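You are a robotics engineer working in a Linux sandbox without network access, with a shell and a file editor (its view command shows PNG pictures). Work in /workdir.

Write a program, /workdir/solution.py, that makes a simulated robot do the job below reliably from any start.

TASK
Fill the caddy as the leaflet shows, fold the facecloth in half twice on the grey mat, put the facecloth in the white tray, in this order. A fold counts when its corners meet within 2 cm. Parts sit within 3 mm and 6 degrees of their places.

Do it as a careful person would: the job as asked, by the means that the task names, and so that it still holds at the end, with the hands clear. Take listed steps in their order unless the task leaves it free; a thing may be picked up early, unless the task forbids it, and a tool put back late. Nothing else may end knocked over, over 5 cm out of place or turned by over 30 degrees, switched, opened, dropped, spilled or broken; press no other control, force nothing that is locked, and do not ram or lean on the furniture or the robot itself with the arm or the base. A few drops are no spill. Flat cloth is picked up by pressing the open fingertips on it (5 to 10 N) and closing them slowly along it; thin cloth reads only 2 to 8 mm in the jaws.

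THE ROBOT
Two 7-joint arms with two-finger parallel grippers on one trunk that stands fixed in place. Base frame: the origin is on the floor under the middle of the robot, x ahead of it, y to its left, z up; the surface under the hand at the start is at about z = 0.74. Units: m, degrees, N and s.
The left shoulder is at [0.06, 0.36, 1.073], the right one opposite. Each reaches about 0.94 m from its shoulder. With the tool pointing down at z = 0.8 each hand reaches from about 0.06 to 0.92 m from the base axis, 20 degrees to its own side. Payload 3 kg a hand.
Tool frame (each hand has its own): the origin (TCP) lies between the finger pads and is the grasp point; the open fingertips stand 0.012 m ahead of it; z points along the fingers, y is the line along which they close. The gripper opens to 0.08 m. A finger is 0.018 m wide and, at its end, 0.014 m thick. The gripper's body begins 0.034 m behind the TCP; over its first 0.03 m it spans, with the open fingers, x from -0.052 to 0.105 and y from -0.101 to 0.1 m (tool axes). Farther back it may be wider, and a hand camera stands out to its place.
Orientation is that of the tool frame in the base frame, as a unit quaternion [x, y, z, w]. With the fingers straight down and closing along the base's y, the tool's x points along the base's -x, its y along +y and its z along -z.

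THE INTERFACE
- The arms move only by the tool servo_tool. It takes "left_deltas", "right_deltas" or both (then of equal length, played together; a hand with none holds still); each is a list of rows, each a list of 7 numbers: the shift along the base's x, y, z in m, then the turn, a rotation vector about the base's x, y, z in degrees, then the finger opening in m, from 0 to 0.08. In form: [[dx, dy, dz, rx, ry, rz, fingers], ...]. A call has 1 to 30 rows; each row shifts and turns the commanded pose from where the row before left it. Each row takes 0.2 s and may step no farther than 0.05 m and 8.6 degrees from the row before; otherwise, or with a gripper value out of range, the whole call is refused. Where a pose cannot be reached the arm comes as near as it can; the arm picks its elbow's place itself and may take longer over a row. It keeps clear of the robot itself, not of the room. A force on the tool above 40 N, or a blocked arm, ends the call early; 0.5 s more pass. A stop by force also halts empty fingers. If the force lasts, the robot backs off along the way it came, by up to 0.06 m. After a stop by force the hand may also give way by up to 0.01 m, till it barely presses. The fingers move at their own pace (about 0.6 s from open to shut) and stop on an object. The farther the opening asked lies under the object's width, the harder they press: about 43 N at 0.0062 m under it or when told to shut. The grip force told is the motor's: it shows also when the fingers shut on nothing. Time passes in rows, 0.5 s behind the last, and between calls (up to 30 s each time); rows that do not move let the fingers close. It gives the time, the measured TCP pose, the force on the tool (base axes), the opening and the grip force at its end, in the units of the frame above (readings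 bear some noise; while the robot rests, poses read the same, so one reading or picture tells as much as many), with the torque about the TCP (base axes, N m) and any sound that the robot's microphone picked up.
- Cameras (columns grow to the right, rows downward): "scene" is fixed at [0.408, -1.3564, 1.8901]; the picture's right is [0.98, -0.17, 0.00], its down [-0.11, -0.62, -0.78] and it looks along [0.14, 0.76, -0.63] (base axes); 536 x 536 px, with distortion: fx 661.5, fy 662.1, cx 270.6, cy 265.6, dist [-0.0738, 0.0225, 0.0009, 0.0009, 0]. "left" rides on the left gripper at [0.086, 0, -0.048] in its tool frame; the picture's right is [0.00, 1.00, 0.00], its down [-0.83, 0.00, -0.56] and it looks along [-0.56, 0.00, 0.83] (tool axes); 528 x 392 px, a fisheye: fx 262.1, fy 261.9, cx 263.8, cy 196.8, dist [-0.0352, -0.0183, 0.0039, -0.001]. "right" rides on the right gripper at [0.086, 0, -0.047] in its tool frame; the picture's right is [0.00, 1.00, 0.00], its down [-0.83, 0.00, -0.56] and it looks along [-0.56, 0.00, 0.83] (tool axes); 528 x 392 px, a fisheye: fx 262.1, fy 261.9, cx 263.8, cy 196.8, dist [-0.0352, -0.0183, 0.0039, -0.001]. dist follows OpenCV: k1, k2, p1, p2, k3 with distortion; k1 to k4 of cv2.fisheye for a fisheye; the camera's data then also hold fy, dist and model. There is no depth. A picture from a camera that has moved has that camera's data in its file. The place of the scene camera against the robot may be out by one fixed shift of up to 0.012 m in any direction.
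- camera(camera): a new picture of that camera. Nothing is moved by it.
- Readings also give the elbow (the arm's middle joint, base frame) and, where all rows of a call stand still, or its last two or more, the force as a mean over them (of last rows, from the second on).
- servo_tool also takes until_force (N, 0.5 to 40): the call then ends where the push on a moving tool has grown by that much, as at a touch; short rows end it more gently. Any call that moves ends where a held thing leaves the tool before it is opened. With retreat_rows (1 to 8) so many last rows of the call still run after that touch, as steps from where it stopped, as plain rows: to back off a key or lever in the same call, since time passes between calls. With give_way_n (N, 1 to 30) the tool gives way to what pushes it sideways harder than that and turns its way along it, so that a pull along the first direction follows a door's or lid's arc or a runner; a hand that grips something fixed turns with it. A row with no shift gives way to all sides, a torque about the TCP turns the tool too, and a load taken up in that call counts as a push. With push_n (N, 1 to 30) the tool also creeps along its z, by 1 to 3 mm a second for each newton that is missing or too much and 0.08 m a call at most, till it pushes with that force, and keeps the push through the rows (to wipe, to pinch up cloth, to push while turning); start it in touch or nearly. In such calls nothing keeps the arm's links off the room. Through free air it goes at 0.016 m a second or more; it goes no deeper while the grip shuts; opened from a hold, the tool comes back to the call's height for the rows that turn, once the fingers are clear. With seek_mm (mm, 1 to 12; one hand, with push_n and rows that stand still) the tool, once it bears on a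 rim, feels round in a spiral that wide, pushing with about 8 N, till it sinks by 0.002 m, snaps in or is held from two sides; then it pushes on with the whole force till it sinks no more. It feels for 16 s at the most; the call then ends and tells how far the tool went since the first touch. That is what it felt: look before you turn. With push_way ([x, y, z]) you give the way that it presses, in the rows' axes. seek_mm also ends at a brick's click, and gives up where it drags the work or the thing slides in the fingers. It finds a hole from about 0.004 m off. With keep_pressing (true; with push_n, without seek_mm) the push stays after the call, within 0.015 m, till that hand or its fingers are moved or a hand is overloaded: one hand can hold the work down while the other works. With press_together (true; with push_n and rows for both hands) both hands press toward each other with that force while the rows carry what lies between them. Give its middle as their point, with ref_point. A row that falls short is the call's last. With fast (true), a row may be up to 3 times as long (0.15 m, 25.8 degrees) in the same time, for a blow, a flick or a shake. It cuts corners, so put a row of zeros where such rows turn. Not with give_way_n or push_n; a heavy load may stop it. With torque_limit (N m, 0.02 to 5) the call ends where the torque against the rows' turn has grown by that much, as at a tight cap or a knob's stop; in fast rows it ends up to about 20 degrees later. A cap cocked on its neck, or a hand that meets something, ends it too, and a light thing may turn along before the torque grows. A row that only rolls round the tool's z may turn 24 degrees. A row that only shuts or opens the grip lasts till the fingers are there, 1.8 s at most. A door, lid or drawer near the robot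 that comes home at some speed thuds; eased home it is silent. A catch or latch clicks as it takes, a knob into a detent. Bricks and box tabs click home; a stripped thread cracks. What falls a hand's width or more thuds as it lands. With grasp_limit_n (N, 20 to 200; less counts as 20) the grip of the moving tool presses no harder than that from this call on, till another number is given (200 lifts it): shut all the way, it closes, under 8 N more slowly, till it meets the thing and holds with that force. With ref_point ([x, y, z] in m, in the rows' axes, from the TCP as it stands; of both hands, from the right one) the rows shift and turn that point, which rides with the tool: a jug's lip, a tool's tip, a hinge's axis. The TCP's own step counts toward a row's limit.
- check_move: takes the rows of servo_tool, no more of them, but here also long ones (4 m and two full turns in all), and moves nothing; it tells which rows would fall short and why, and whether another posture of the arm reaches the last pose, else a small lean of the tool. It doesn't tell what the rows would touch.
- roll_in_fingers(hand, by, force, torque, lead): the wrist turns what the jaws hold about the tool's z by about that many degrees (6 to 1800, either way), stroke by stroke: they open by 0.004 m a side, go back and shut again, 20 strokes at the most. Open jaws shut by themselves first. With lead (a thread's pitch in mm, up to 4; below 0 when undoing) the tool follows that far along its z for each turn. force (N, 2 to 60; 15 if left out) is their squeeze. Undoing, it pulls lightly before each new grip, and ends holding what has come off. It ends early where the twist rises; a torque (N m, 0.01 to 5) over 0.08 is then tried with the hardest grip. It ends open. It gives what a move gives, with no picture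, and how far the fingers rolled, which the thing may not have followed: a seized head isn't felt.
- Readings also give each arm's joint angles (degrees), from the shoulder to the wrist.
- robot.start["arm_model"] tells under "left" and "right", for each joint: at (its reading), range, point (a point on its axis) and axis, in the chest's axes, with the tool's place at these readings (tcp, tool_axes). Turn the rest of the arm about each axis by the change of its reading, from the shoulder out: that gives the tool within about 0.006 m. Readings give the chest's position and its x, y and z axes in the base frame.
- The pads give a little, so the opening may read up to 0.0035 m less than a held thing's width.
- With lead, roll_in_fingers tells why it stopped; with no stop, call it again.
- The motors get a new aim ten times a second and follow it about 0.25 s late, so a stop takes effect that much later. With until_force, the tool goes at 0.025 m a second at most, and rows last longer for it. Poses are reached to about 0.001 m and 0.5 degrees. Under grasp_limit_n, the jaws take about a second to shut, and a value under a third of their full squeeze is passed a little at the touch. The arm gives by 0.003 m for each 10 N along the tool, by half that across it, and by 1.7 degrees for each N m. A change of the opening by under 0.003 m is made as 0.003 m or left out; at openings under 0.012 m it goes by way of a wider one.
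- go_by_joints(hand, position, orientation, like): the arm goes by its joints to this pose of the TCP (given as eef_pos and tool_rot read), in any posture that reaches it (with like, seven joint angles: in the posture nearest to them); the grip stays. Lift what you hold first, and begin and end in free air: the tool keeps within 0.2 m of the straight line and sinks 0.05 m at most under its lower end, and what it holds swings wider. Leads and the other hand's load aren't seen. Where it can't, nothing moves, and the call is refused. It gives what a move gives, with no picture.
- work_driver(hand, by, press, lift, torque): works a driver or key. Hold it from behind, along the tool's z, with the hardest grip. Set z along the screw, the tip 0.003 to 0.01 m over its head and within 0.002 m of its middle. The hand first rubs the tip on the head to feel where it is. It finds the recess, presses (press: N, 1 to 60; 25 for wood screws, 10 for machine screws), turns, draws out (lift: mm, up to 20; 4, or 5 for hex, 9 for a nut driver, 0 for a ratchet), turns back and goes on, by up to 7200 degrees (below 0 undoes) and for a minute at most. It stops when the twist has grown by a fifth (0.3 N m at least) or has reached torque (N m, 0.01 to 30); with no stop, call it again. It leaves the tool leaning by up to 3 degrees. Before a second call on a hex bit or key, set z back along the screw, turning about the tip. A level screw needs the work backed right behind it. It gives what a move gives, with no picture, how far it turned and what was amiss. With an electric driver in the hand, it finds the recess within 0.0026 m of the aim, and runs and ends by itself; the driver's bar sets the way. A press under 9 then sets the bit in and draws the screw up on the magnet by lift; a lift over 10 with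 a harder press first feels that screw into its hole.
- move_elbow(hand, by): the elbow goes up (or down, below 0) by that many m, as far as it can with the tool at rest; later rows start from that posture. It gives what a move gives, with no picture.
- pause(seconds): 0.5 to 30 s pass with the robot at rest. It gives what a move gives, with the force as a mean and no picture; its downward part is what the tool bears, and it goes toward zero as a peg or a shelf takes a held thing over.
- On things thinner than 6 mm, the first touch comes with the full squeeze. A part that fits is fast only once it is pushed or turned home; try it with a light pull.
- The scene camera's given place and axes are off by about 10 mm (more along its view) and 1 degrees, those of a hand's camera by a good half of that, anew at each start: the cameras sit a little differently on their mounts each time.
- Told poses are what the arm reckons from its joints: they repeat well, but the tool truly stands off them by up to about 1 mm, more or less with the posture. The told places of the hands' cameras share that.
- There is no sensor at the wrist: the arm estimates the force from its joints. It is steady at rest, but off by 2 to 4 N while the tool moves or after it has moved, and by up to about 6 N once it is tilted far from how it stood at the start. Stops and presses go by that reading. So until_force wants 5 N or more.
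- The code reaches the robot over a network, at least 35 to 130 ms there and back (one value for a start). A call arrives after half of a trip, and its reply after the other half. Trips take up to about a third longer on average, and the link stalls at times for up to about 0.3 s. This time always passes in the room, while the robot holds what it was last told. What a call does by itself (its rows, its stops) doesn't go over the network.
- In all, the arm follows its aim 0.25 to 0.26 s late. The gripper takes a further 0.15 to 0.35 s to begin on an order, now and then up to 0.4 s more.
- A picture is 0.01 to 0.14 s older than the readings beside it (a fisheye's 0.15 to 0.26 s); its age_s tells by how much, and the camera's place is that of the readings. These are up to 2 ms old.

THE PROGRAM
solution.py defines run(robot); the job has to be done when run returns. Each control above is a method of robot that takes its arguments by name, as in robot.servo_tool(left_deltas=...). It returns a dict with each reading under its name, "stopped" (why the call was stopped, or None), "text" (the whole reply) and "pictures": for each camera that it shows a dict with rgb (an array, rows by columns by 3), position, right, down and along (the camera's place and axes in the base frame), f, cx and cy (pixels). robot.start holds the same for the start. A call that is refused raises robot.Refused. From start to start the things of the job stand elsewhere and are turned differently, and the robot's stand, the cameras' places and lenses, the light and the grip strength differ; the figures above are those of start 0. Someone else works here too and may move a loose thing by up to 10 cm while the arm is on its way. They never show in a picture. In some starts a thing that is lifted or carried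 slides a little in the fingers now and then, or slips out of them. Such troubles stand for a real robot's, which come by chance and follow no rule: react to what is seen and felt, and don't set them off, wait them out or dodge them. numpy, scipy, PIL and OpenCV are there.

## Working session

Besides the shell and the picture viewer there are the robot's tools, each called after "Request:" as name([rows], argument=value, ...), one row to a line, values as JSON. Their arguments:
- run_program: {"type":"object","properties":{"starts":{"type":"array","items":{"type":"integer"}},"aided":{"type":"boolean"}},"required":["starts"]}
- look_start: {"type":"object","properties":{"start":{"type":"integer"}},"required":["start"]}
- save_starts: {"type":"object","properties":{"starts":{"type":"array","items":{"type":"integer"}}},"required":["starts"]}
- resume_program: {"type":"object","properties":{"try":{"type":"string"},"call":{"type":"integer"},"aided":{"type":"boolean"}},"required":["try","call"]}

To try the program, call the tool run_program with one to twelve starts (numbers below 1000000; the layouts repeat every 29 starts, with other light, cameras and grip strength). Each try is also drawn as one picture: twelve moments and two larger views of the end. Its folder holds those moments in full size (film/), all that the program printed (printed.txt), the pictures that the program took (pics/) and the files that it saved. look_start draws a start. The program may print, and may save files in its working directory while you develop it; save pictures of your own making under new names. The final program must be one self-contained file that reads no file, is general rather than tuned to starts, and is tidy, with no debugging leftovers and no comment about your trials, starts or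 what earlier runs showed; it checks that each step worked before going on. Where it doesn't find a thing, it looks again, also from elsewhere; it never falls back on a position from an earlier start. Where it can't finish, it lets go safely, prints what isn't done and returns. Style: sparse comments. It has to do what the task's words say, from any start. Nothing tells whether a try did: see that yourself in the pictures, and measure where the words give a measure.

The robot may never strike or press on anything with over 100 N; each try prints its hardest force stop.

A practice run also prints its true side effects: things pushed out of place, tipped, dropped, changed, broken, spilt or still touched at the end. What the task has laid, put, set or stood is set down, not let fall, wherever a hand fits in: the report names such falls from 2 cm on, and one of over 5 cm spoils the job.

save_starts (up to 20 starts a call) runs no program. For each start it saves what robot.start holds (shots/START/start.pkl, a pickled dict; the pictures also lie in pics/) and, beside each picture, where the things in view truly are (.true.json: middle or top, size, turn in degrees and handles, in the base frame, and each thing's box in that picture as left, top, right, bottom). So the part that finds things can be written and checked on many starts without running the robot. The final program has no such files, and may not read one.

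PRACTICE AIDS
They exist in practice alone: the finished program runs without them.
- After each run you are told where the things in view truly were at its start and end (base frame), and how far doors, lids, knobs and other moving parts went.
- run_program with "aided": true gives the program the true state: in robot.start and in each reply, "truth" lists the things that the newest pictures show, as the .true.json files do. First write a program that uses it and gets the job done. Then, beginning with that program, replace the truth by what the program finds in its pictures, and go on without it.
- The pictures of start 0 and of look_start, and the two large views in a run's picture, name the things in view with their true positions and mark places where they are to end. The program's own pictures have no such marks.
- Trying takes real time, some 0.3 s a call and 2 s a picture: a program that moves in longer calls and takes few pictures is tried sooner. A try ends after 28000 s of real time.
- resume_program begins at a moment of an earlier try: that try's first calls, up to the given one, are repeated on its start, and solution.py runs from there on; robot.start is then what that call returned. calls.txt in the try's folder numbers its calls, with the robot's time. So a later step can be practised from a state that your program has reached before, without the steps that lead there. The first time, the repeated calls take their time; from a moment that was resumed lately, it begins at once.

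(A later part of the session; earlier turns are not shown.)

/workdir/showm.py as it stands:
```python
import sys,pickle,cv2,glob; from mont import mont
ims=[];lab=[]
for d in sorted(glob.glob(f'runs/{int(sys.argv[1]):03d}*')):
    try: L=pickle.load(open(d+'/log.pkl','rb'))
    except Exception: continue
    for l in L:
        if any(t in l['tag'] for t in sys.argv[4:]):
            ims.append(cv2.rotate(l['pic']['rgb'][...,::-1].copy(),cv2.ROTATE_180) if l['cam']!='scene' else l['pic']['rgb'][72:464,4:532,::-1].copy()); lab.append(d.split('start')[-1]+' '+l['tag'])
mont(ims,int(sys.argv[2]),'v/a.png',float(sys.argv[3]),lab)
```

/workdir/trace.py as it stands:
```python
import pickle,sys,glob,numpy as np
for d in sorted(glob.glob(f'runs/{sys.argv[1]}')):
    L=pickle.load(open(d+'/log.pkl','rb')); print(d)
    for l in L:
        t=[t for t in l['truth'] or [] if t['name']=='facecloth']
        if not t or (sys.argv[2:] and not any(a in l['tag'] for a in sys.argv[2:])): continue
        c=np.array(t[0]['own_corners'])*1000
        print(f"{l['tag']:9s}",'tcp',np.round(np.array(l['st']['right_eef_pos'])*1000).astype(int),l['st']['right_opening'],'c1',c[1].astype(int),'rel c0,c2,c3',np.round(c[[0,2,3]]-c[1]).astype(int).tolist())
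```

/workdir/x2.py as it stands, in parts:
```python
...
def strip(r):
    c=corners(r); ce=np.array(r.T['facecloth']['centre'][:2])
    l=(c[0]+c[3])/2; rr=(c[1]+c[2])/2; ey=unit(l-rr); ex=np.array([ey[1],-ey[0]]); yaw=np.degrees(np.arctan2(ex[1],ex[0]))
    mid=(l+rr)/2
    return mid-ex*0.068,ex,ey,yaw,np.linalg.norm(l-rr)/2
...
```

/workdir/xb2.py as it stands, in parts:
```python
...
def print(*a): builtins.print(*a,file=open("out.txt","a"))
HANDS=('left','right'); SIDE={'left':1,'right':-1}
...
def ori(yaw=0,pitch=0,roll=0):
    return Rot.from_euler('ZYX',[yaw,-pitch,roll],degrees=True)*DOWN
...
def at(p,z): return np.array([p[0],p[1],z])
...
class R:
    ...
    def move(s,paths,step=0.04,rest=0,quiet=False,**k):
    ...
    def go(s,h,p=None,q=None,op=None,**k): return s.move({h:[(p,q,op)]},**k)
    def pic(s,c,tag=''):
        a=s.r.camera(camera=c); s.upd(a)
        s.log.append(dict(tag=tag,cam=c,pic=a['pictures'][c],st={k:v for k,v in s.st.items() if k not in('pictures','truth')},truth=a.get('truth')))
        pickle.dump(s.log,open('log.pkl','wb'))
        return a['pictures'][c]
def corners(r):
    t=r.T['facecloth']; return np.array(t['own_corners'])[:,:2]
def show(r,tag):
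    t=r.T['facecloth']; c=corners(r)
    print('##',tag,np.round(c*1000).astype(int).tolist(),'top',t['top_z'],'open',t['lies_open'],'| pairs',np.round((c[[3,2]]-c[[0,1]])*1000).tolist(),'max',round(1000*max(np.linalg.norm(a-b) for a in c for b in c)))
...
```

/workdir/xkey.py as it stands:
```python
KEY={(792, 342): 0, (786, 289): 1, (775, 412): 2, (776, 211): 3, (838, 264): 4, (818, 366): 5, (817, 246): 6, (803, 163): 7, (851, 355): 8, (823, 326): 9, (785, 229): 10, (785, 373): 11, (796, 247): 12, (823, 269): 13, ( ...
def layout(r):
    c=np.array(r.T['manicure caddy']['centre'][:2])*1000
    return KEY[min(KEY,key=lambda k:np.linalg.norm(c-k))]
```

```bash
cd /workdir; python3 trace.py '019*' | cut -c1-150; grep -h -i "force\|block\|left the" runs/019*/out.txt | cut -c1-220; python3 showm.py 19 5 0.6 top1 2pinched 2hang 2down 2open top2
```

```text
runs/019_start0
top1      tcp [640 -87 930] 0.0799 c1 [ 770 -209  744] rel c0,c2,c3 [[-25, 297, -1], [21, -2, -1], [-16, 285, 2]]
2pinched  tcp [697  42 761] 0.0076 c1 [ 768 -201  744] rel c0,c2,c3 [[-28, 289, -1], [13, -3, 1], [-22, 283, 4]]
2down     tcp [ 716 -143  774] 0.0068 c1 [ 767 -201  745] rel c0,c2,c3 [[-111, 105, -2], [13, -3, 0], [-58, 169, 19]]
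2open     tcp [ 715 -143  773] 0.0299 c1 [ 765 -193  744] rel c0,c2,c3 [[-114, 100, -1], [13, -5, -1], [-55, 170, 13]]
top2      tcp [ 640 -111  930] 0.0799 c1 [ 778 -202  744] rel c0,c2,c3 [[-122, 69, -1], [13, -4, -1], [-93, 139, 27]]
runs/019_start1
top1      tcp [640 -86 930] 0.0798 c1 [ 751 -221  743] rel c0,c2,c3 [[-6, 299, 0], [15, -3, 3], [2, 290, 4]]
2pinched  tcp [714  37 763] 0.0085 c1 [ 750 -203  743] rel c0,c2,c3 [[0, 279, 0], [15, -3, 3], [8, 259, 3]]
2down     tcp [ 720 -140  779] 0.0085 c1 [ 752 -202  744] rel c0,c2,c3 [[-132, 112, 2], [14, -2, 3], [8, 83, 36]]
2open     tcp [ 720 -141  780] 0.0295 c1 [ 760 -195  743] rel c0,c2,c3 [[-140, 100, 2], [14, -2, 2], [-5, 75, 59]]
top2      tcp [ 640 -122  930] 0.0795 c1 [ 765 -249  743] rel c0,c2,c3 [[-145, 94, 0], [14, -2, 2], [-54, 26, 63]]
runs/019_start2
top1      tcp [ 691 -131  931] 0.0795 c1 [ 752 -147  743] rel c0,c2,c3 [[20, 300, 0], [5, 0, 6], [12, 299, 7]]
2hang     tcp [665  92 921] 0.0067 c1 [648  94 745] rel c0,c2,c3 [[-4, 52, 19], [43, 15, 16], [21, 53, 34]]
2down     tcp [666 -69 781] 0.0067 c1 [624  60 748] rel c0,c2,c3 [[27, 28, -5], [59, -2, -3], [48, 18, 4]]
top2      tcp [665 -90 898] 0.0353 c1 [625  62 743] rel c0,c2,c3 [[22, 32, 0], [56, 3, 0], [43, 22, 4]]
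runs/019_start22
top1      tcp [640 -60 931] 0.0799 c1 [ 722 -208  744] rel c0,c2,c3 [[-4, 302, -1], [10, -5, 5], [6, 296, 4]]
2hang     tcp [691  42 919] 0.0081 c1 [738  59 786] rel c0,c2,c3 [[18, 14, 6], [-3, -34, -3], [16, 23, 37]]
2down     tcp [ 690 -120  778] 0.0073 c1 [740  -7 743] rel c0,c2,c3 [[33, 14, 6], [25, -13, 0], [33, -14, 14]]
top2      tcp [640 -58 930] 0.0799 c1 [740  -7 743] rel c0,c2,c3 [[33, 14, 6], [25, -13, 0], [34, -13, 14]]
runs/019_start24
top1      tcp [ 711 -228  930] 0.0796 c1 [ 712 -203  743] rel c0,c2,c3 [[34, 280, 4], [49, -18, 0], [49, 272, 0]]
2hang     tcp [665  -8 919] 0.0 c1 [ 712 -203  743] rel c0,c2,c3 [[34, 280, 4], [49, -18, 0], [49, 272, 0]]
2down     tcp [ 665 -170  778] 0.0 c1 [ 712 -203  743] rel c0,c2,c3 [[34, 280, 4], [49, -18, 0], [49, 272, 0]]
top2      tcp [ 665 -191  868] 0.0351 c1 [ 712 -203  743] rel c0,c2,c3 [[34, 280, 4], [49, -18, 0], [49, 272, 0]]
runs/019_start25
top1      tcp [ 639 -118  931] 0.0796 c1 [ 720 -257  744] rel c0,c2,c3 [[-1, 301, -1], [11, -3, 5], [5, 297, 5]]
2pinched  tcp [646   0 760] 0.0088 c1 [ 720 -238  744] rel c0,c2,c3 [[-12, 285, -1], [10, -3, 5], [-9, 291, 5]]
2down     tcp [ 648 -166  775] 0.008 c1 [ 721 -233  744] rel c0,c2,c3 [[-35, 124, 22], [11, -3, 5], [-6, 112, 27]]
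2open     tcp [ 649 -166  777] 0.0298 c1 [ 721 -230  744] rel c0,c2,c3 [[-28, 126, 23], [11, -2, 5], [0, 111, 23]]
top2      tcp [ 640 -158  930] 0.08 c1 [ 720 -300  744] rel c0,c2,c3 [[-24, 121, 23], [11, -3, 5], [2, 104, 23]]
41.5  r [0.713 0.038 0.762] e[ 0.8 -0.2  1. ] F[-2.1, -0.9, 4.2] op0.0218 g1.4 stopped in row 5 (right hand): the held thing left the tool; the comma
15.4  l [0.703 0.109 0.756] e[ 0.7 -0.8  0.8] F[0.3, 1.8, 2.1] op0.012 g1.0 r [ 0.694 -0.155  0.756] e[1.1 0.8 0.7] F[0.3, -0.3, 2.0] op0.014 g0.8 stopped in row 7 (left hand): the held thing left the tool; the comman
39.1  r [ 0.678 -0.06   0.752] e[0.8 0.  0. ] F[-2.9, -1.2, 1.6] op0.014 g0.0 stopped in row 7 (right hand): the force on the tool passed its limit 
```

View /workdir/v/a.png

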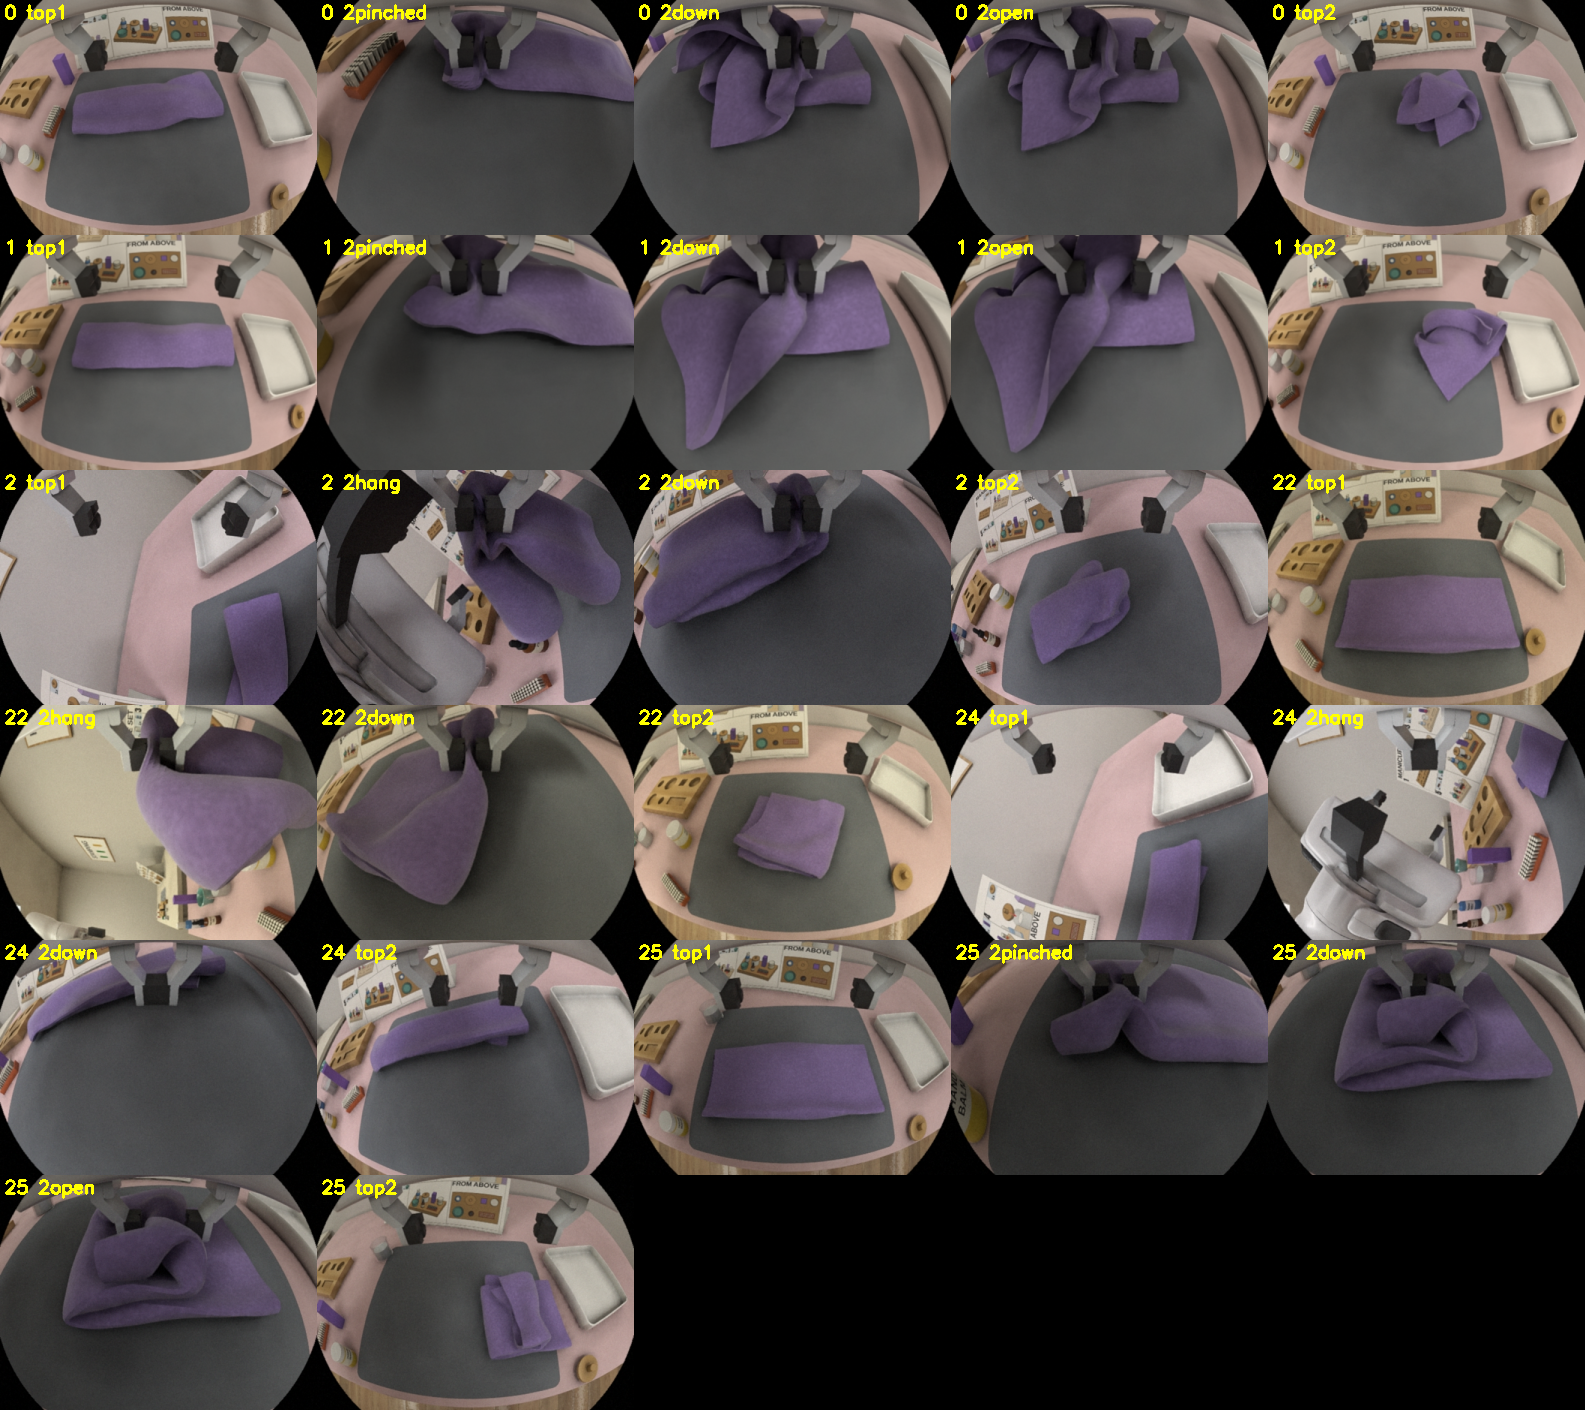

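```bash
cd /workdir; for s in 0 25; do cut -c1-330 runs/019_start$s/out.txt | sed -n '7,24p'; echo; done
```

```text
20.5  l [0.677 0.047 0.756] e[0.  0.1 0. ] F[0.8, 1.4, 9.8] op0.0065 g5.2 r [ 0.709 -0.214  0.757] e[0. 0. 0.] F[-2.6, 0.7, 9.0] op0.0043 g42.8 
23.7  l [0.676 0.045 0.9  ] e[-2.   0.2 -6.3] F[0.5, 1.2, -0.6] op0.004 g42.7 r [ 0.708 -0.212  0.9  ] e[-0.4  0.3 -3.9] F[-1.3, 2.8, 0.9] op0.0043 g43.1 
26.6  l [0.748 0.07  0.896] e[-0.3 -0.3  0.4] F[1.0, -0.3, -1.5] op0.004 g43.5 r [ 0.748 -0.19   0.896] e[0.7 1.3 0.4] F[-0.5, 0.7, -0.9] op0.004 g43.4 
27.4  l [0.605 0.07  0.772] e[1.350e+02 1.000e-01 1.176e+02] F[-1.3, 0.4, -0.6] op0.004 g43.3 r [ 0.605 -0.19   0.772] e[144.2   0.9 124.2] F[-1.2, 0.3, -0.5] op0.004 g43.2 
29.0  l [0.74 0.07 0.89] e[ 0.1 -0.4  0.1] F[-1.2, 0.1, -0.2] op0.0353 g0.0 r [ 0.749 -0.189  0.896] e[ 0.2 -0.3  1. ] F[-0.7, -0.2, 0.2] op0.0349 g0.0 
30.6  l [0.72 0.07 0.95] e[ 0.4 -0.2 -0.4] F[0.7, 1.2, -0.3] op0.0353 g0.1 r [ 0.729 -0.189  0.956] e[-0.1 -0.3  0.2] F[-1.5, 0.3, -0.4] op0.0349 g0.0 
34.8  l [0.5  0.38 0.97] e[ 0.2 -0.3  0.3] F[-0.3, -0.5, 0.0] op0.0799 g0.0 r [ 0.64  -0.086  0.93 ] e[-0.2 -1.3  0.5] F[-1.9, 0.0, 0.8] op0.0799 g0.1 
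## top1 [[745, 88], [770, -209], [791, -211], [754, 76]] top 0.772 open 0.39 | pairs [[9.0, -12.0], [21.0, -2.0]] max 303
36.9  r [0.696 0.041 0.79 ] e[-0.7 -0.8  1. ] F[-1.3, 0.7, -0.6] op0.0497 g0.0 
38.1  r [0.696 0.041 0.77 ] e[-0.2 -1.   0.3] F[-1.6, 1.3, 2.1] op0.0497 g0.0 
39.9  r [0.696 0.041 0.77 ] e[ 0.5 -1.  -8.6] F[-3.2, -0.1, 6.2] op0.0497 g0.2 
50.5  r [0.696 0.04  0.761] e[ 0.8  1.4 -0.5] F[1.1, -0.4, 8.0] op0.0076 g19.5 
51.3  r [0.697 0.042 0.761] e[0. 0. 0.] F[0.8, -0.5, 7.7] op0.0076 g19.8 
57.1  r [ 0.716 -0.142  0.778] e[-0.7 -1.3 -3.6] F[-0.4, -0.6, 5.5] op0.0068 g16.1 
58.8  r [ 0.716 -0.142  0.778] e[-1.6 -1.2 -4.7] F[-1.4, -0.5, 3.9] op0.0299 g0.1 
61.5  r [ 0.725 -0.222  0.778] e[ 0.6  0.1 -0.8] F[-1.1, 1.3, -1.0] op0.0497 g0.0 
63.1  r [ 0.725 -0.222  0.838] e[ 0.3 -0.2 -0.5] F[-1.5, 0.5, -0.3] op0.0497 g0.1 
65.5  l [0.5  0.38 0.97] e[0.1 0.  0.6] F[0.3, 0.0, 0.7] op0.0799 g0.0 r [ 0.64 -0.11  0.93] e[ 0.3 -0.7 -0.4] F[-1.6, 0.2, 3.0] op0.0799 g0.1 

20.2  l [0.668 0.016 0.756] e[0. 0. 0.] F[-0.8, -1.8, 9.0] op0.008 g4.7 r [ 0.683 -0.248  0.756] e[0. 0. 0.] F[-3.8, -0.9, 10.1] op0.0072 g7.1 
24.2  l [0.667 0.014 0.9  ] e[-1.1 -0.6 -4.3] F[-0.6, 0.4, -1.0] op0.0046 g22.1 r [ 0.683 -0.244  0.9  ] e[-0.2 -1.1 -5.8] F[-0.3, -0.1, -1.8] op0.0062 g5.2 
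26.6  l [0.748 0.019 0.896] e[ 0.1  0.5 -0.8] F[-1.6, -1.0, 0.4] op0.0046 g22.1 r [ 0.748 -0.239  0.896] e[0.  0.2 0.4] F[-0.4, 0.5, -1.0] op0.0062 g5.1 
31.3  l [0.605 0.019 0.772] e[-0.9  0.4 -0.2] F[-0.4, -0.1, -0.1] op0.0046 g21.7 r [ 0.605 -0.239  0.772] e[-0.8  0.3  0.5] F[-0.8, -0.8, -1.8] op0.006 g4.8 
33.0  l [0.605 0.019 0.772] e[-0.9  0.4 -0.3] F[-0.6, -0.5, 0.3] op0.0346 g0.1 r [ 0.605 -0.239  0.772] e[-0.5  0.1  0.9] F[-0.3, -1.2, -0.9] op0.0352 g0.1 
34.6  l [0.585 0.019 0.832] e[-1.   0.9 -0.6] F[-0.5, 0.2, -0.4] op0.0346 g0.1 r [ 0.585 -0.239  0.832] e[-0.8  0.3 -0.2] F[-0.6, -0.8, -1.6] op0.0352 g0.1 
38.7  l [0.5  0.38 0.97] e[ 0.   0.  -0.1] F[-1.0, 0.6, -0.9] op0.08 g0.1 r [ 0.64  -0.118  0.93 ] e[-0.8 -0.5  0.7] F[-0.4, 0.1, -1.0] op0.0796 g0.1 
## top1 [[719, 44], [720, -257], [731, -260], [725, 40]] top 0.76 open 0.54 | pairs [[6.0, -4.0], [11.0, -3.0]] max 304
40.7  r [0.644 0.002 0.79 ] e[-0.9  0.3  1.5] F[1.3, -0.8, -0.8] op0.0548 g0.0 
41.9  r [0.644 0.002 0.77 ] e[ 0.1 -0.2 -1.2] F[-1.0, 0.4, -0.8] op0.0548 g0.1 
43.8  r [0.644 0.002 0.77 ] e[  0.7  -0.2 -10.8] F[-2.6, -1.1, 9.0] op0.0548 g0.1 
49.4  r [0.645 0.001 0.759] e[ 1.2 -1.1  0.9] F[0.1, -2.9, 8.6] op0.0088 g17.7 
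50.3  r [0.646 0.    0.76 ] e[0. 0. 0.] F[0.0, -2.9, 8.7] op0.0088 g17.3 
56.1  r [ 0.648 -0.168  0.778] e[-0.7  1.9 -2.7] F[0.9, -0.3, 3.7] op0.008 g15.8 
58.9  r [ 0.648 -0.166  0.775] e[0.9 0.4 1.9] F[0.0, -1.2, -0.1] op0.0298 g0.0 
61.9  r [ 0.649 -0.248  0.778] e[-2.1  0.1 -3.2] F[-1.2, 1.7, 1.2] op0.0502 g0.2 
63.4  r [ 0.647 -0.248  0.835] e[-0.2 -0.7 -1.4] F[-0.4, -1.0, -1.3] op0.0498 g0.2 
65.6  l [0.5  0.38 0.97] e[-0.3 -0.2 -0.2] F[0.3, 0.1, 0.3] op0.08 g0.0 r [ 0.64  -0.158  0.93 ] e[0.2 0.1 0.4] F[-0.4, 0.0, -1.4] op0.08 g0.0 
```

```bash
cd /workdir; python3 trace.py '018*' | cut -c1-150; python3 trace.py '015_start1' 2 | cut -c1-150;python3 trace.py '015_start25' 2 | cut -c1-150; python3 trace.py '016_start24' 2 3| cut -c1-150; python3 -c "
import pickle
L=pickle.load(open('runs/019_start25/log.pkl','rb'))
print(L[0]['st']['text'][:1500])"
```

```text
runs/018_start0
top1      tcp [640 -87 930] 0.0796 c1 [ 718 -207  743] rel c0,c2,c3 [[0, 302, 0], [14, -4, 1], [8, 297, 3]]
2pinched  tcp [ 550 -421  969] 0.0796 c1 [ 717 -193  743] rel c0,c2,c3 [[0, 248, 0], [14, -4, 1], [-2, 266, 0]]
2hang     tcp [ 550 -421  969] 0.0796 c1 [732  35 753] rel c0,c2,c3 [[-11, 3, 217], [15, -29, 6], [-6, 19, 226]]
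2mid      tcp [ 550 -421  969] 0.0796 c1 [719  32 745] rel c0,c2,c3 [[1, -158, 73], [33, -20, 1], [6, -146, 81]]
2down     tcp [ 550 -421  969] 0.0796 c1 [719  32 747] rel c0,c2,c3 [[6, -77, 4], [33, -20, -1], [12, -60, 6]]
2open     tcp [ 550 -421  969] 0.0796 c1 [725  37 744] rel c0,c2,c3 [[5, -61, 9], [31, -21, 2], [5, -34, 12]]
top2      tcp [640 -51 930] 0.0796 c1 [725  37 744] rel c0,c2,c3 [[6, -61, 8], [32, -21, 2], [8, -34, 11]]
runs/018_start1
top1      tcp [641 -86 930] 0.0799 c1 [ 722 -207  744] rel c0,c2,c3 [[-2, 300, -1], [10, -4, 5], [4, 297, 5]]
2pinched  tcp [ 550 -421  970] 0.0799 c1 [ 725 -192  744] rel c0,c2,c3 [[-3, 260, -1], [10, -4, 5], [-3, 259, 5]]
2hang     tcp [ 550 -421  970] 0.0799 c1 [727  41 745] rel c0,c2,c3 [[5, 10, 212], [24, -7, 11], [2, 23, 229]]
2mid      tcp [ 550 -421  970] 0.0799 c1 [717  46 744] rel c0,c2,c3 [[17, -162, 57], [26, -15, -1], [14, -150, 74]]
2down     tcp [ 550 -421  970] 0.0799 c1 [718  46 744] rel c0,c2,c3 [[11, -72, 9], [26, -15, -1], [5, -49, 10]]
2open     tcp [ 550 -421  970] 0.0799 c1 [717  56 743] rel c0,c2,c3 [[12, -74, 11], [26, -14, 1], [7, -29, 21]]
top2      tcp [640 -38 930] 0.0799 c1 [717  56 743] rel c0,c2,c3 [[12, -74, 10], [26, -14, 1], [7, -30, 17]]
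runs/018_start2
top1      tcp [640 -26 930] 0.0801 c1 [ 720 -158  744] rel c0,c2,c3 [[-1, 302, -1], [11, -3, 5], [6, 297, 5]]
2pinched  tcp [ 674 -100  760] 0.0084 c1 [ 722 -115  743] rel c0,c2,c3 [[0, 244, 0], [7, -10, 6], [8, 240, 6]]
2hang     tcp [ 677 -105  999] 0.0078 c1 [ 727 -109  967] rel c0,c2,c3 [[30, 10, -214], [5, -20, 17], [34, 25, -198]]
2mid      tcp [679  64 842] 0.0078 c1 [730  61 811] rel c0,c2,c3 [[10, -160, -68], [4, -21, 17], [31, -122, -68]]
2down     tcp [695  -5 776] 0.0078 c1 [742   2 750] rel c0,c2,c3 [[1, -101, -7], [9, -29, 12], [20, -62, -7]]
2open     tcp [695 -37 770] 0.0722 c1 [742 -16 750] rel c0,c2,c3 [[-1, -95, -7], [13, -14, 8], [21, -57, -7]]
top2      tcp [640  -7 930] 0.0801 c1 [741 -16 749] rel c0,c2,c3 [[0, -95, -6], [14, -16, 3], [22, -57, -6]]
runs/018_start24
top1      tcp [ 640 -132  930] 0.0798 c1 [ 720 -257  744] rel c0,c2,c3 [[1, 301, -1], [11, -4, 5], [6, 297, 5]]
2pinched  tcp [ 659 -208  758] 0.0104 c1 [ 712 -238  743] rel c0,c2,c3 [[10, 270, 0], [8, -12, 6], [14, 266, 6]]
2hang     tcp [ 664 -203 1008] 0.0099 c1 [ 718 -227  980] rel c0,c2,c3 [[12, 45, -237], [14, -7, 10], [18, 44, -227]]
2mid      tcp [666 -37 852] 0.0099 c1 [719 -63 825] rel c0,c2,c3 [[12, -132, -82], [15, -6, 10], [17, -132, -72]]
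2down     tcp [ 664 -129  777] 0.0099 c1 [ 716 -156  756] rel c0,c2,c3 [[14, -42, -13], [14, -8, 7], [18, -39, -1]]
2open     tcp [ 664 -158  765] 0.0673 c1 [ 717 -170  754] rel c0,c2,c3 [[6, -67, -11], [13, -9, 1], [18, -36, -11]]
top2      tcp [ 640 -126  930] 0.0801 c1 [ 718 -172  754] rel c0,c2,c3 [[5, -65, -11], [14, -10, 0], [17, -34, -11]]
runs/015_start1
2pinched  tcp [669  59 759] 0.0078 c1 [ 721 -192  744] rel c0,c2,c3 [[2, 278, 1], [12, -5, 4], [-13, 286, 7]]
2hang     tcp [666 -50 858] 0.0052 c1 [ 722 -189  744] rel c0,c2,c3 [[6, 153, 103], [12, -5, 4], [-8, 167, 105]]
2down     tcp [ 667 -160  776] 0.0052 c1 [ 721 -188  744] rel c0,c2,c3 [[8, 41, 24], [12, -5, 5], [-4, 54, 25]]
top2      tcp [ 640 -126  929] 0.0799 c1 [ 722 -175  743] rel c0,c2,c3 [[3, -19, 16], [12, -5, 5], [1, -39, 0]]
runs/015_start25
2pinched  tcp [683   8 760] 0.0096 c1 [ 728 -239  744] rel c0,c2,c3 [[-3, 264, -1], [6, -4, 6], [-13, 274, 0]]
2hang     tcp [ 680 -100  857] 0.0092 c1 [ 728 -239  744] rel c0,c2,c3 [[-4, 152, 88], [6, -4, 6], [-12, 159, 90]]
2down     tcp [ 684 -205  778] 0.0092 c1 [ 728 -239  746] rel c0,c2,c3 [[-3, 48, 17], [5, -3, 6], [-10, 57, 19]]
top2      tcp [ 640 -179  930] 0.08 c1 [ 729 -239  743] rel c0,c2,c3 [[-6, -28, 12], [5, -4, 5], [-8, -44, 0]]
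runs/016_start24
2pinched  tcp [675  -2 758] 0.0073 c1 [ 743 -231  743] rel c0,c2,c3 [[-23, 266, 0], [-29, -22, 6], [-30, 258, 6]]
2hang     tcp [675 -88 864] 0.007 c1 [ 743 -231  743] rel c0,c2,c3 [[-19, 170, 83], [-29, -22, 6], [-31, 172, 114]]
2down     tcp [ 676 -167  779] 0.0068 c1 [ 743 -231  743] rel c0,c2,c3 [[-19, 103, 28], [-29, -22, 5], [-25, 87, 38]]
top2      tcp [ 639 -163  931] 0.0798 c1 [ 743 -231  743] rel c0,c2,c3 [[-1, -12, 12], [-29, -22, 4], [-11, -20, 7]]
3pinched  tcp [ 667 -176  768] 0.0174 c1 [ 742 -214  743] rel c0,c2,c3 [[-5, -15, 15], [-33, -17, 5], [-15, -20, 9]]
3hang     tcp [ 664 -176  894] 0.0166 c1 [ 738 -189  838] rel c0,c2,c3 [[-3, -29, 23], [-28, -13, -7], [-10, -28, 4]]
3down     tcp [ 710 -396  779] 0.0166 c1 [ 783 -428  747] rel c0,c2,c3 [[-2, -17, 11], [-32, -17, 0], [-13, -25, 4]]
3open     tcp [ 710 -396  769] 0.079 c1 [ 784 -452  751] rel c0,c2,c3 [[0, -14, 13], [-28, -19, -3], [-9, -22, 6]]
top3      tcp [ 649 -396  930] 0.0801 c1 [ 784 -452  751] rel c0,c2,c3 [[1, -14, 8], [-29, -21, 0], [-10, -23, 3]]
time: 38.7
left_eef_pos: [0.5, 0.38, 0.9699]
left_tool_rot: [-0.002, 1.0, -0.001, 0.0]
left_contact_force: [-1.0, 0.6, -0.9]
left_mean force: [-0.51, -0.05, -0.36]
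left_ft_torque: [-0.05, -0.02, 0.21]
left_opening: 0.08
left_grip_force: 0.1
left_joint angles: [60.9, -21.2, -64.0, 145.1, -25.9, 47.5, 16.8]
left_elbow: [0.0861, 0.4661, 1.381]
right_eef_pos: [0.6392, -0.1185, 0.9307]
right_tool_rot: [0.001, 1.0, 0.003, -0.001]
right_contact_force: [-0.4, 0.1, -1.0]
right_mean force: [-0.4, 0.07, -0.79]
right_ft_torque: [0.01, -0.09, 0.09]
right_opening: 0.0796
right_grip_force: 0.1
right_joint angles: [26.0, 22.8, -3.6, 109.1, 2.3, 48.1, 21.2]
right_elbow: [0.2411, -0.278, 1.3321]
left joints allow a turn about the tool's z of: [250.0, -110.0]
right joints allow a turn about the tool's z of: [130.0, -260.0]
chest position: [0.0001, 0.0002, 1.0732]
chest axes: [[1.0, 0.0001, 0.0], [-0.0001, 1.0, -0.0001], [0.0, 0.0001, 1.0]]
```

```bash
cd /workdir; cut -c1-140 runs/019_start25/calls.txt | sed -n '8,16p'; cat > x5.py <<'E'
def shear(r,over,dist,f=5,back=0.02):
    c=corners(r); ce,ex,ey,yaw,half=strip(r); h='right'
    P=c[2]+ex*(0.009-over)+ey*back
    r.move({h:[(at(P,0.80),ori(yaw),0.0),(at(P,0.763),None,0)]},step=0.02)
    r.move({h:[(None,None,0)]*6},push_n=f,push_way=[0,0,-1])
    r.go(h,r.cmd[h][0]-at(ey*dist,0),step=0.003,rest=1,push_n=f,push_way=[0,0,-1]); r.pic(h,'sh'); show(r,'dragged')
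    r.go(h,r.cmd[h][0]+[0,0,0.04],step=0.02,rest=2); r.pic(h,'shup'); show(r,'up')
def run(robot):
    r=R(robot); r.pic('right','a'); show(r,'a')
    shear(r,0.0,0.010)
    shear(r,0.002,0.010)
    shear(r,0.005,0.010)
E
cat xb2.py xkey.py x2.py x4.py x5.py > solution.py
```

```text
8 26.6 s servo_tool
9 31.3 s servo_tool
10 33.0 s servo_tool
11 34.6 s servo_tool
12 38.7 s servo_tool
13 38.8 s camera
14 40.7 s servo_tool
15 41.9 s servo_tool
16 43.8 s servo_tool
```

Request:
resume_program(try="019_start25", call=13, aided=true)

```text
start 25: the program ran to its end; ended at 61 s after 19 calls; force stops 0; side effects: none; picture: runs/020_start25/film.png
truly, at the start (base frame, m): manicure caddy middle [0.776, 0.332, 0.752], turned -97.0 degrees; hand mist bottle middle [0.64, 0.391, 0.783], turned 154.0 degrees; cotton pad jar middle [0.832, 0.083, 0.765], turned 73.0 degrees; buffer block middle [0.632, 0.154, 0.782], turned 178.0 degrees; hand balm tub middle [0.56, 0.09, 0.766], turned -67.0 degrees; finger bowl middle [0.567, 0.406, 0.757], turned 118.0 degrees; cuticle oil dropper middle [0.582, 0.29, 0.775], turned 141.0 degrees; scrubbing brush middle [0.586, 0.219, 0.752], turned -179.0 degrees; wooden jar lid middle [0.539, -0.348, 0.753], turned -177.0 degrees; facecloth middle [0.675, -0.118, 0.743], its own corners [[0.522, 0.032, 0.743], [0.535, -0.269, 0.743], [0.819, -0.262, 0.743], [0.805, 0.038, 0.744]], 100% lying open; grey mat top [0.695, -0.11, 0.74], turned -90.0 degrees; tray top [0.731, -0.43, 0.744], turned -77.0 degrees; white tray middle [0.731, -0.43, 0.755], turned -77.0 degrees
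truly, at the end (base frame, m): manicure caddy middle [0.776, 0.332, 0.752], turned -97.0 degrees; hand mist bottle middle [0.64, 0.391, 0.783], turned 154.0 degrees; cotton pad jar middle [0.832, 0.083, 0.765], turned 73.0 degrees; buffer block middle [0.632, 0.154, 0.782], turned 178.0 degrees; hand balm tub middle [0.56, 0.09, 0.766], turned -67.0 degrees; finger bowl middle [0.567, 0.406, 0.757], turned 118.0 degrees; cuticle oil dropper middle [0.582, 0.29, 0.775], turned 141.0 degrees; scrubbing brush middle [0.586, 0.219, 0.752], turned -179.0 degrees; wooden jar lid middle [0.539, -0.348, 0.753], turned -177.0 degrees; facecloth middle [0.668, -0.13, 0.746], its own corners [[0.737, 0.021, 0.743], [0.718, -0.28, 0.744], [0.732, -0.284, 0.748], [0.742, 0.016, 0.749]], 54% lying open; grey mat top [0.695, -0.11, 0.74], turned -90.0 degrees; tray top [0.731, -0.43, 0.744], turned -77.0 degrees; white tray middle [0.731, -0.43, 0.755], turned -77.0 degrees; manicure leaflet middle [1.044, -0.058, 0.873], turned -108.0 degrees
```

```bash
cd /workdir; cut -c1-150 runs/020_start25/out.txt;  python3 showm.py 20 3 0.9 a sh
```

```text
## a [[719, 44], [720, -257], [731, -260], [725, 40]] top 0.76 open 0.54 | pairs [[6.0, -4.0], [11.0, -3.0]] max 304
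42.3  r [ 0.74  -0.24   0.763] e[ 0.   0.1 -0.1] F[-0.8, -1.7, -1.6] op0.0 g17.5 
44.1  r [ 0.74  -0.24   0.763] e[ 0.7  0.2 -6.3] F[-1.6, -1.0, 6.0] op0.0 g17.2 
45.8  r [ 0.741 -0.25   0.757] e[-0.1  1.4 -0.1] F[-2.2, 2.1, 4.4] op0.0 g17.4 
## dragged [[726, 37], [720, -265], [731, -269], [732, 33]] top 0.759 open 0.54 | pairs [[6.0, -4.0], [11.0, -4.0]] max 306
47.6  r [ 0.74  -0.248  0.797] e[-0.9 -2.  -3.3] F[-0.3, -0.7, -1.4] op0.0 g17.5 
## up [[726, 37], [719, -265], [732, -268], [732, 33]] top 0.759 open 0.54 | pairs [[6.0, -4.0], [13.0, -3.0]] max 305
49.0  r [ 0.739 -0.248  0.763] e[ 0.2 -0.4 -0.2] F[-0.4, -0.4, -1.4] op0.0 g17.2 
50.9  r [ 0.739 -0.248  0.763] e[ 0.3 -0.1 -6.1] F[-3.2, -0.6, 5.8] op0.0 g17.0 
52.5  r [ 0.739 -0.258  0.757] e[0.4 1.4 0. ] F[-1.0, 1.4, 3.3] op0.0 g17.5 
## dragged [[731, 29], [719, -273], [731, -277], [737, 25]] top 0.759 open 0.55 | pairs [[6.0, -4.0], [12.0, -4.0]] max 306
54.3  r [ 0.74  -0.257  0.797] e[-0.9 -1.8 -3.7] F[0.1, -0.2, -1.7] op0.0 g17.6 
## up [[731, 29], [718, -272], [732, -276], [737, 25]] top 0.759 open 0.55 | pairs [[6.0, -4.0], [14.0, -4.0]] max 305
55.8  r [ 0.737 -0.256  0.763] e[0.2 0.4 0.8] F[-0.6, -0.6, -0.5] op0.0 g17.2 
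57.6  r [ 0.737 -0.256  0.763] e[ 0.8  0.8 -5.8] F[-1.9, -0.4, 5.4] op0.0 g16.9 
59.3  r [ 0.737 -0.265  0.757] e[0.3 1.1 0. ] F[-0.5, 1.2, 6.1] op0.0 g16.6 
## dragged [[737, 21], [719, -281], [732, -285], [742, 16]] top 0.759 open 0.54 | pairs [[5.0, -5.0], [13.0, -4.0]] max 306
61.2  r [ 0.737 -0.264  0.797] e[-1.  -1.4 -3.7] F[-0.5, -0.4, -2.0] op0.0 g17.2 
## up [[737, 21], [718, -280], [732, -284], [742, 16]] top 0.759 open 0.54 | pairs [[5.0, -5.0], [14.0, -4.0]] max 305
```

View /workdir/v/a.png

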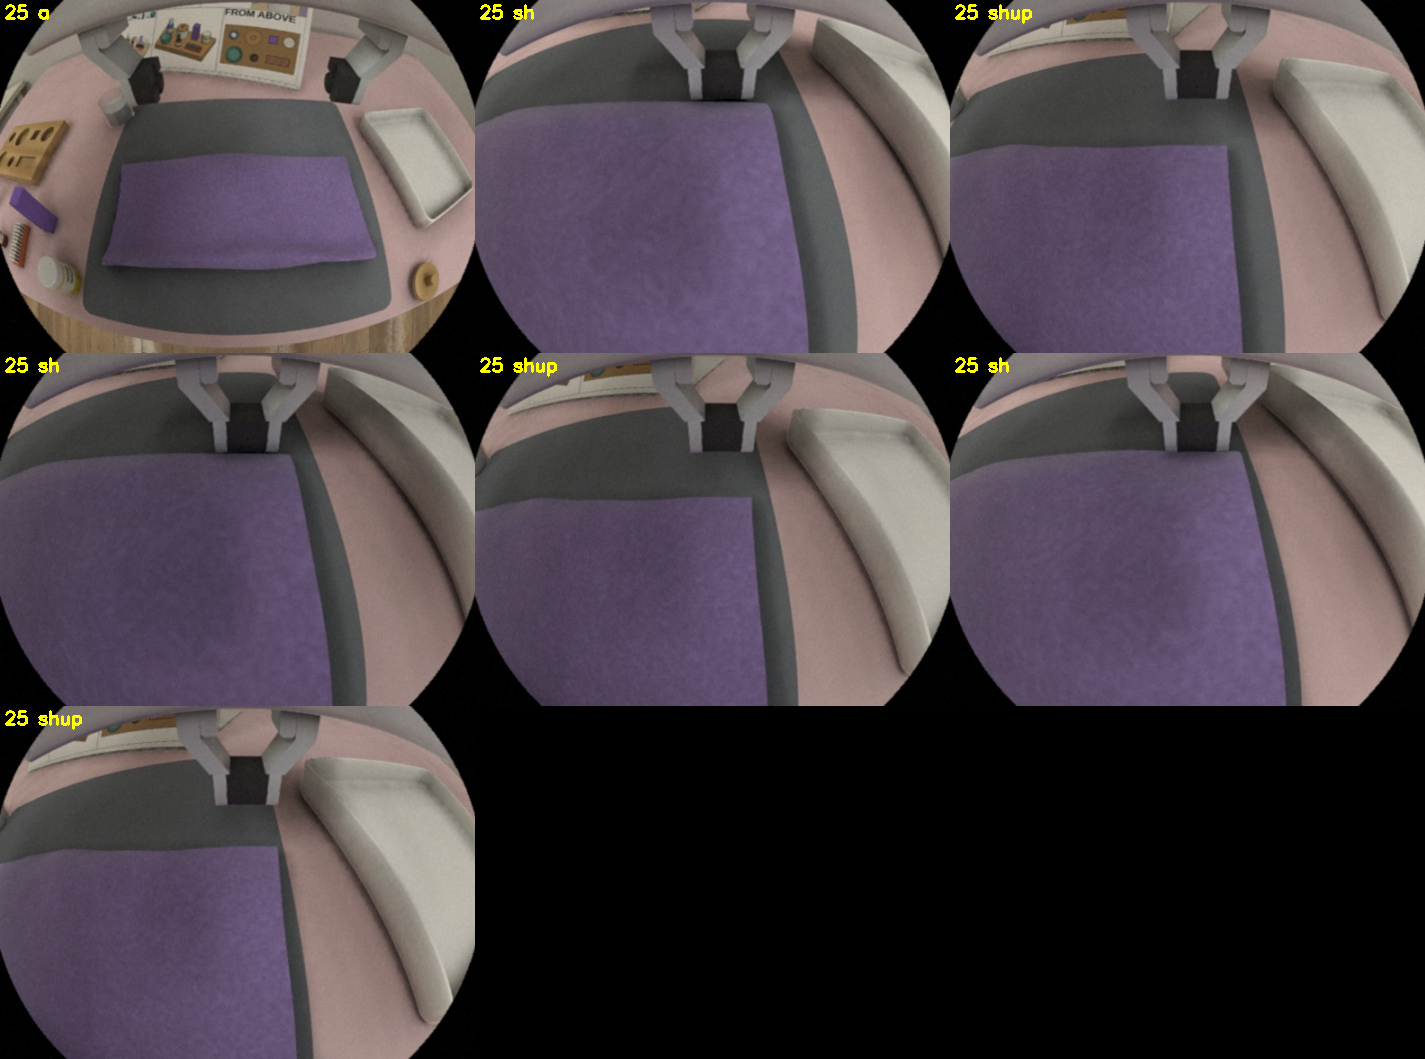

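```bash
cd /workdir; cat > x5.py <<'E'
def shear(r,over,dist,pin,f=5,back=0.02):
    c=corners(r); ce,ex,ey,yaw,half=strip(r); h='right'
    P=c[2]+ex*(0.009-over)+ey*back
    if pin=='crease': L=(ce-ex*0.05+ey*0.08,ori(yaw),0.08)
    else: L=(c[0]-ex*0.02+ey*(0.009-pin),ori(yaw+90),0)
    r.move({h:[(at(P,0.80),ori(yaw),0.0),(at(P,0.763),None,0)],'left':[(at(L[0],0.82),L[1],L[2]),(at(L[0],0.766),None,None)]},step=0.02)
    r.move({h:[(None,None,None)]*8 for h in HANDS},push_n=f,push_way=[0,0,-1])
    r.move({h:[(r.cmd[h][0]-at(ey*dist,0),None,None)],'left':[(None,None,None)]},step=0.003,rest=1,push_n=f,push_way=[0,0,-1]); r.pic(h,'sh'); show(r,'dragged')
    r.move({h:[(r.cmd[h][0]+[0,0,0.04],None,None)] for h in HANDS},step=0.02,rest=2); r.pic(h,'shup'); show(r,'up')
def run(robot):
    r=R(robot); r.pic('right','a'); show(r,'a')
    shear(r,0.002,0.014,'crease')
    shear(r,0.002,0.012,0.0)
    shear(r,0.002,0.010,0.002)
E
cat xb2.py xkey.py x2.py x4.py x5.py > solution.py
```

```text
(no output)
```

Request:
resume_program(try="019_start25", call=13, aided=true)

```text
start 25: the program ran to its end; ended at 68 s after 19 calls; force stops 0; side effects: none; picture: runs/021_start25/film.png
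truly, at the start (base frame, m): manicure caddy middle [0.776, 0.332, 0.752], turned -97.0 degrees; hand mist bottle middle [0.64, 0.391, 0.783], turned 154.0 degrees; cotton pad jar middle [0.832, 0.083, 0.765], turned 73.0 degrees; buffer block middle [0.632, 0.154, 0.782], turned 178.0 degrees; hand balm tub middle [0.56, 0.09, 0.766], turned -67.0 degrees; finger bowl middle [0.567, 0.406, 0.757], turned 118.0 degrees; cuticle oil dropper middle [0.582, 0.29, 0.775], turned 141.0 degrees; scrubbing brush middle [0.586, 0.219, 0.752], turned -179.0 degrees; wooden jar lid middle [0.539, -0.348, 0.753], turned -177.0 degrees; facecloth middle [0.675, -0.118, 0.743], its own corners [[0.522, 0.032, 0.743], [0.535, -0.269, 0.743], [0.819, -0.262, 0.743], [0.805, 0.038, 0.744]], 100% lying open; grey mat top [0.695, -0.11, 0.74], turned -90.0 degrees; tray top [0.731, -0.43, 0.744], turned -77.0 degrees; white tray middle [0.731, -0.43, 0.755], turned -77.0 degrees
truly, at the end (base frame, m): manicure caddy middle [0.776, 0.332, 0.752], turned -97.0 degrees; hand mist bottle middle [0.64, 0.391, 0.783], turned 154.0 degrees; cotton pad jar middle [0.832, 0.083, 0.765], turned 73.0 degrees; buffer block middle [0.632, 0.154, 0.782], turned 178.0 degrees; hand balm tub middle [0.56, 0.09, 0.766], turned -67.0 degrees; finger bowl middle [0.567, 0.406, 0.757], turned 118.0 degrees; cuticle oil dropper middle [0.582, 0.29, 0.775], turned 141.0 degrees; scrubbing brush middle [0.586, 0.219, 0.752], turned -179.0 degrees; facecloth middle [0.665, -0.125, 0.746], its own corners [[0.723, 0.03, 0.743], [0.718, -0.272, 0.743], [0.731, -0.284, 0.747], [0.743, 0.011, 0.745]], 56% lying open; grey mat top [0.695, -0.11, 0.74], turned -90.0 degrees; tray top [0.731, -0.43,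 0.744], turned -77.0 degrees; white tray middle [0.731, -0.43, 0.755], turned -77.0 degrees; manicure leaflet middle [1.044, -0.058, 0.873], turned -108.0 degrees
```

```bash
cd /workdir; grep -h "##" runs/021_start25/out.txt | cut -c1-150; grep -v "##" runs/021_start25/out.txt | cut -c1-200 | head -4
```

```text
## a [[719, 44], [720, -257], [731, -260], [725, 40]] top 0.76 open 0.54 | pairs [[6.0, -4.0], [11.0, -3.0]] max 304
## dragged [[721, 35], [719, -267], [730, -272], [727, 29]] top 0.759 open 0.54 | pairs [[6.0, -6.0], [11.0, -5.0]] max 307
## up [[721, 34], [718, -266], [731, -270], [727, 29]] top 0.759 open 0.53 | pairs [[6.0, -5.0], [13.0, -4.0]] max 304
## dragged [[721, 34], [718, -270], [730, -280], [734, 20]] top 0.761 open 0.54 | pairs [[13.0, -14.0], [12.0, -10.0]] max 314
## up [[722, 32], [718, -269], [730, -278], [735, 19]] top 0.761 open 0.54 | pairs [[13.0, -13.0], [12.0, -9.0]] max 310
## dragged [[722, 32], [718, -273], [730, -287], [742, 13]] top 0.759 open 0.56 | pairs [[20.0, -19.0], [12.0, -14.0]] max 319
## up [[723, 30], [718, -272], [731, -284], [743, 11]] top 0.759 open 0.56 | pairs [[20.0, -19.0], [13.0, -12.0]] max 314
44.9  r [ 0.738 -0.24   0.763] e[ 0.5 -0.3 -0.6] F[-1.0, -0.8, -0.4] op0.0 g17.2 l [ 0.605 -0.03   0.766] e[-0.5  0.4  0.3] F[-0.9, -0.8, 1.6] op0.08 g0.1 
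47.1  l [ 0.605 -0.03   0.766] e[-1.1 -0.2 -4.4] F[-0.2, 0.0, 4.8] op0.08 g0.1 r [ 0.738 -0.24   0.763] e[ 1.  -0.1 -6. ] F[-2.0, -1.7, 5.0] op0.0 g17.8 
49.0  r [ 0.739 -0.254  0.757] e[ 0.   2.  -0.3] F[-1.8, 1.1, 5.8] op0.0 g17.6 l [ 0.604 -0.03   0.762] e[0. 0. 0.] F[-0.4, -0.2, 4.7] op0.08 g0.0 
50.8  l [ 0.604 -0.03   0.802] e[-0.1  0.8 -1.6] F[0.0, 0.8, -0.2] op0.08 g0.0 r [ 0.739 -0.252  0.797] e[-0.5 -1.9 -3.3] F[-0.2, 0.2, -0.8] op0.0 g17.5 
```

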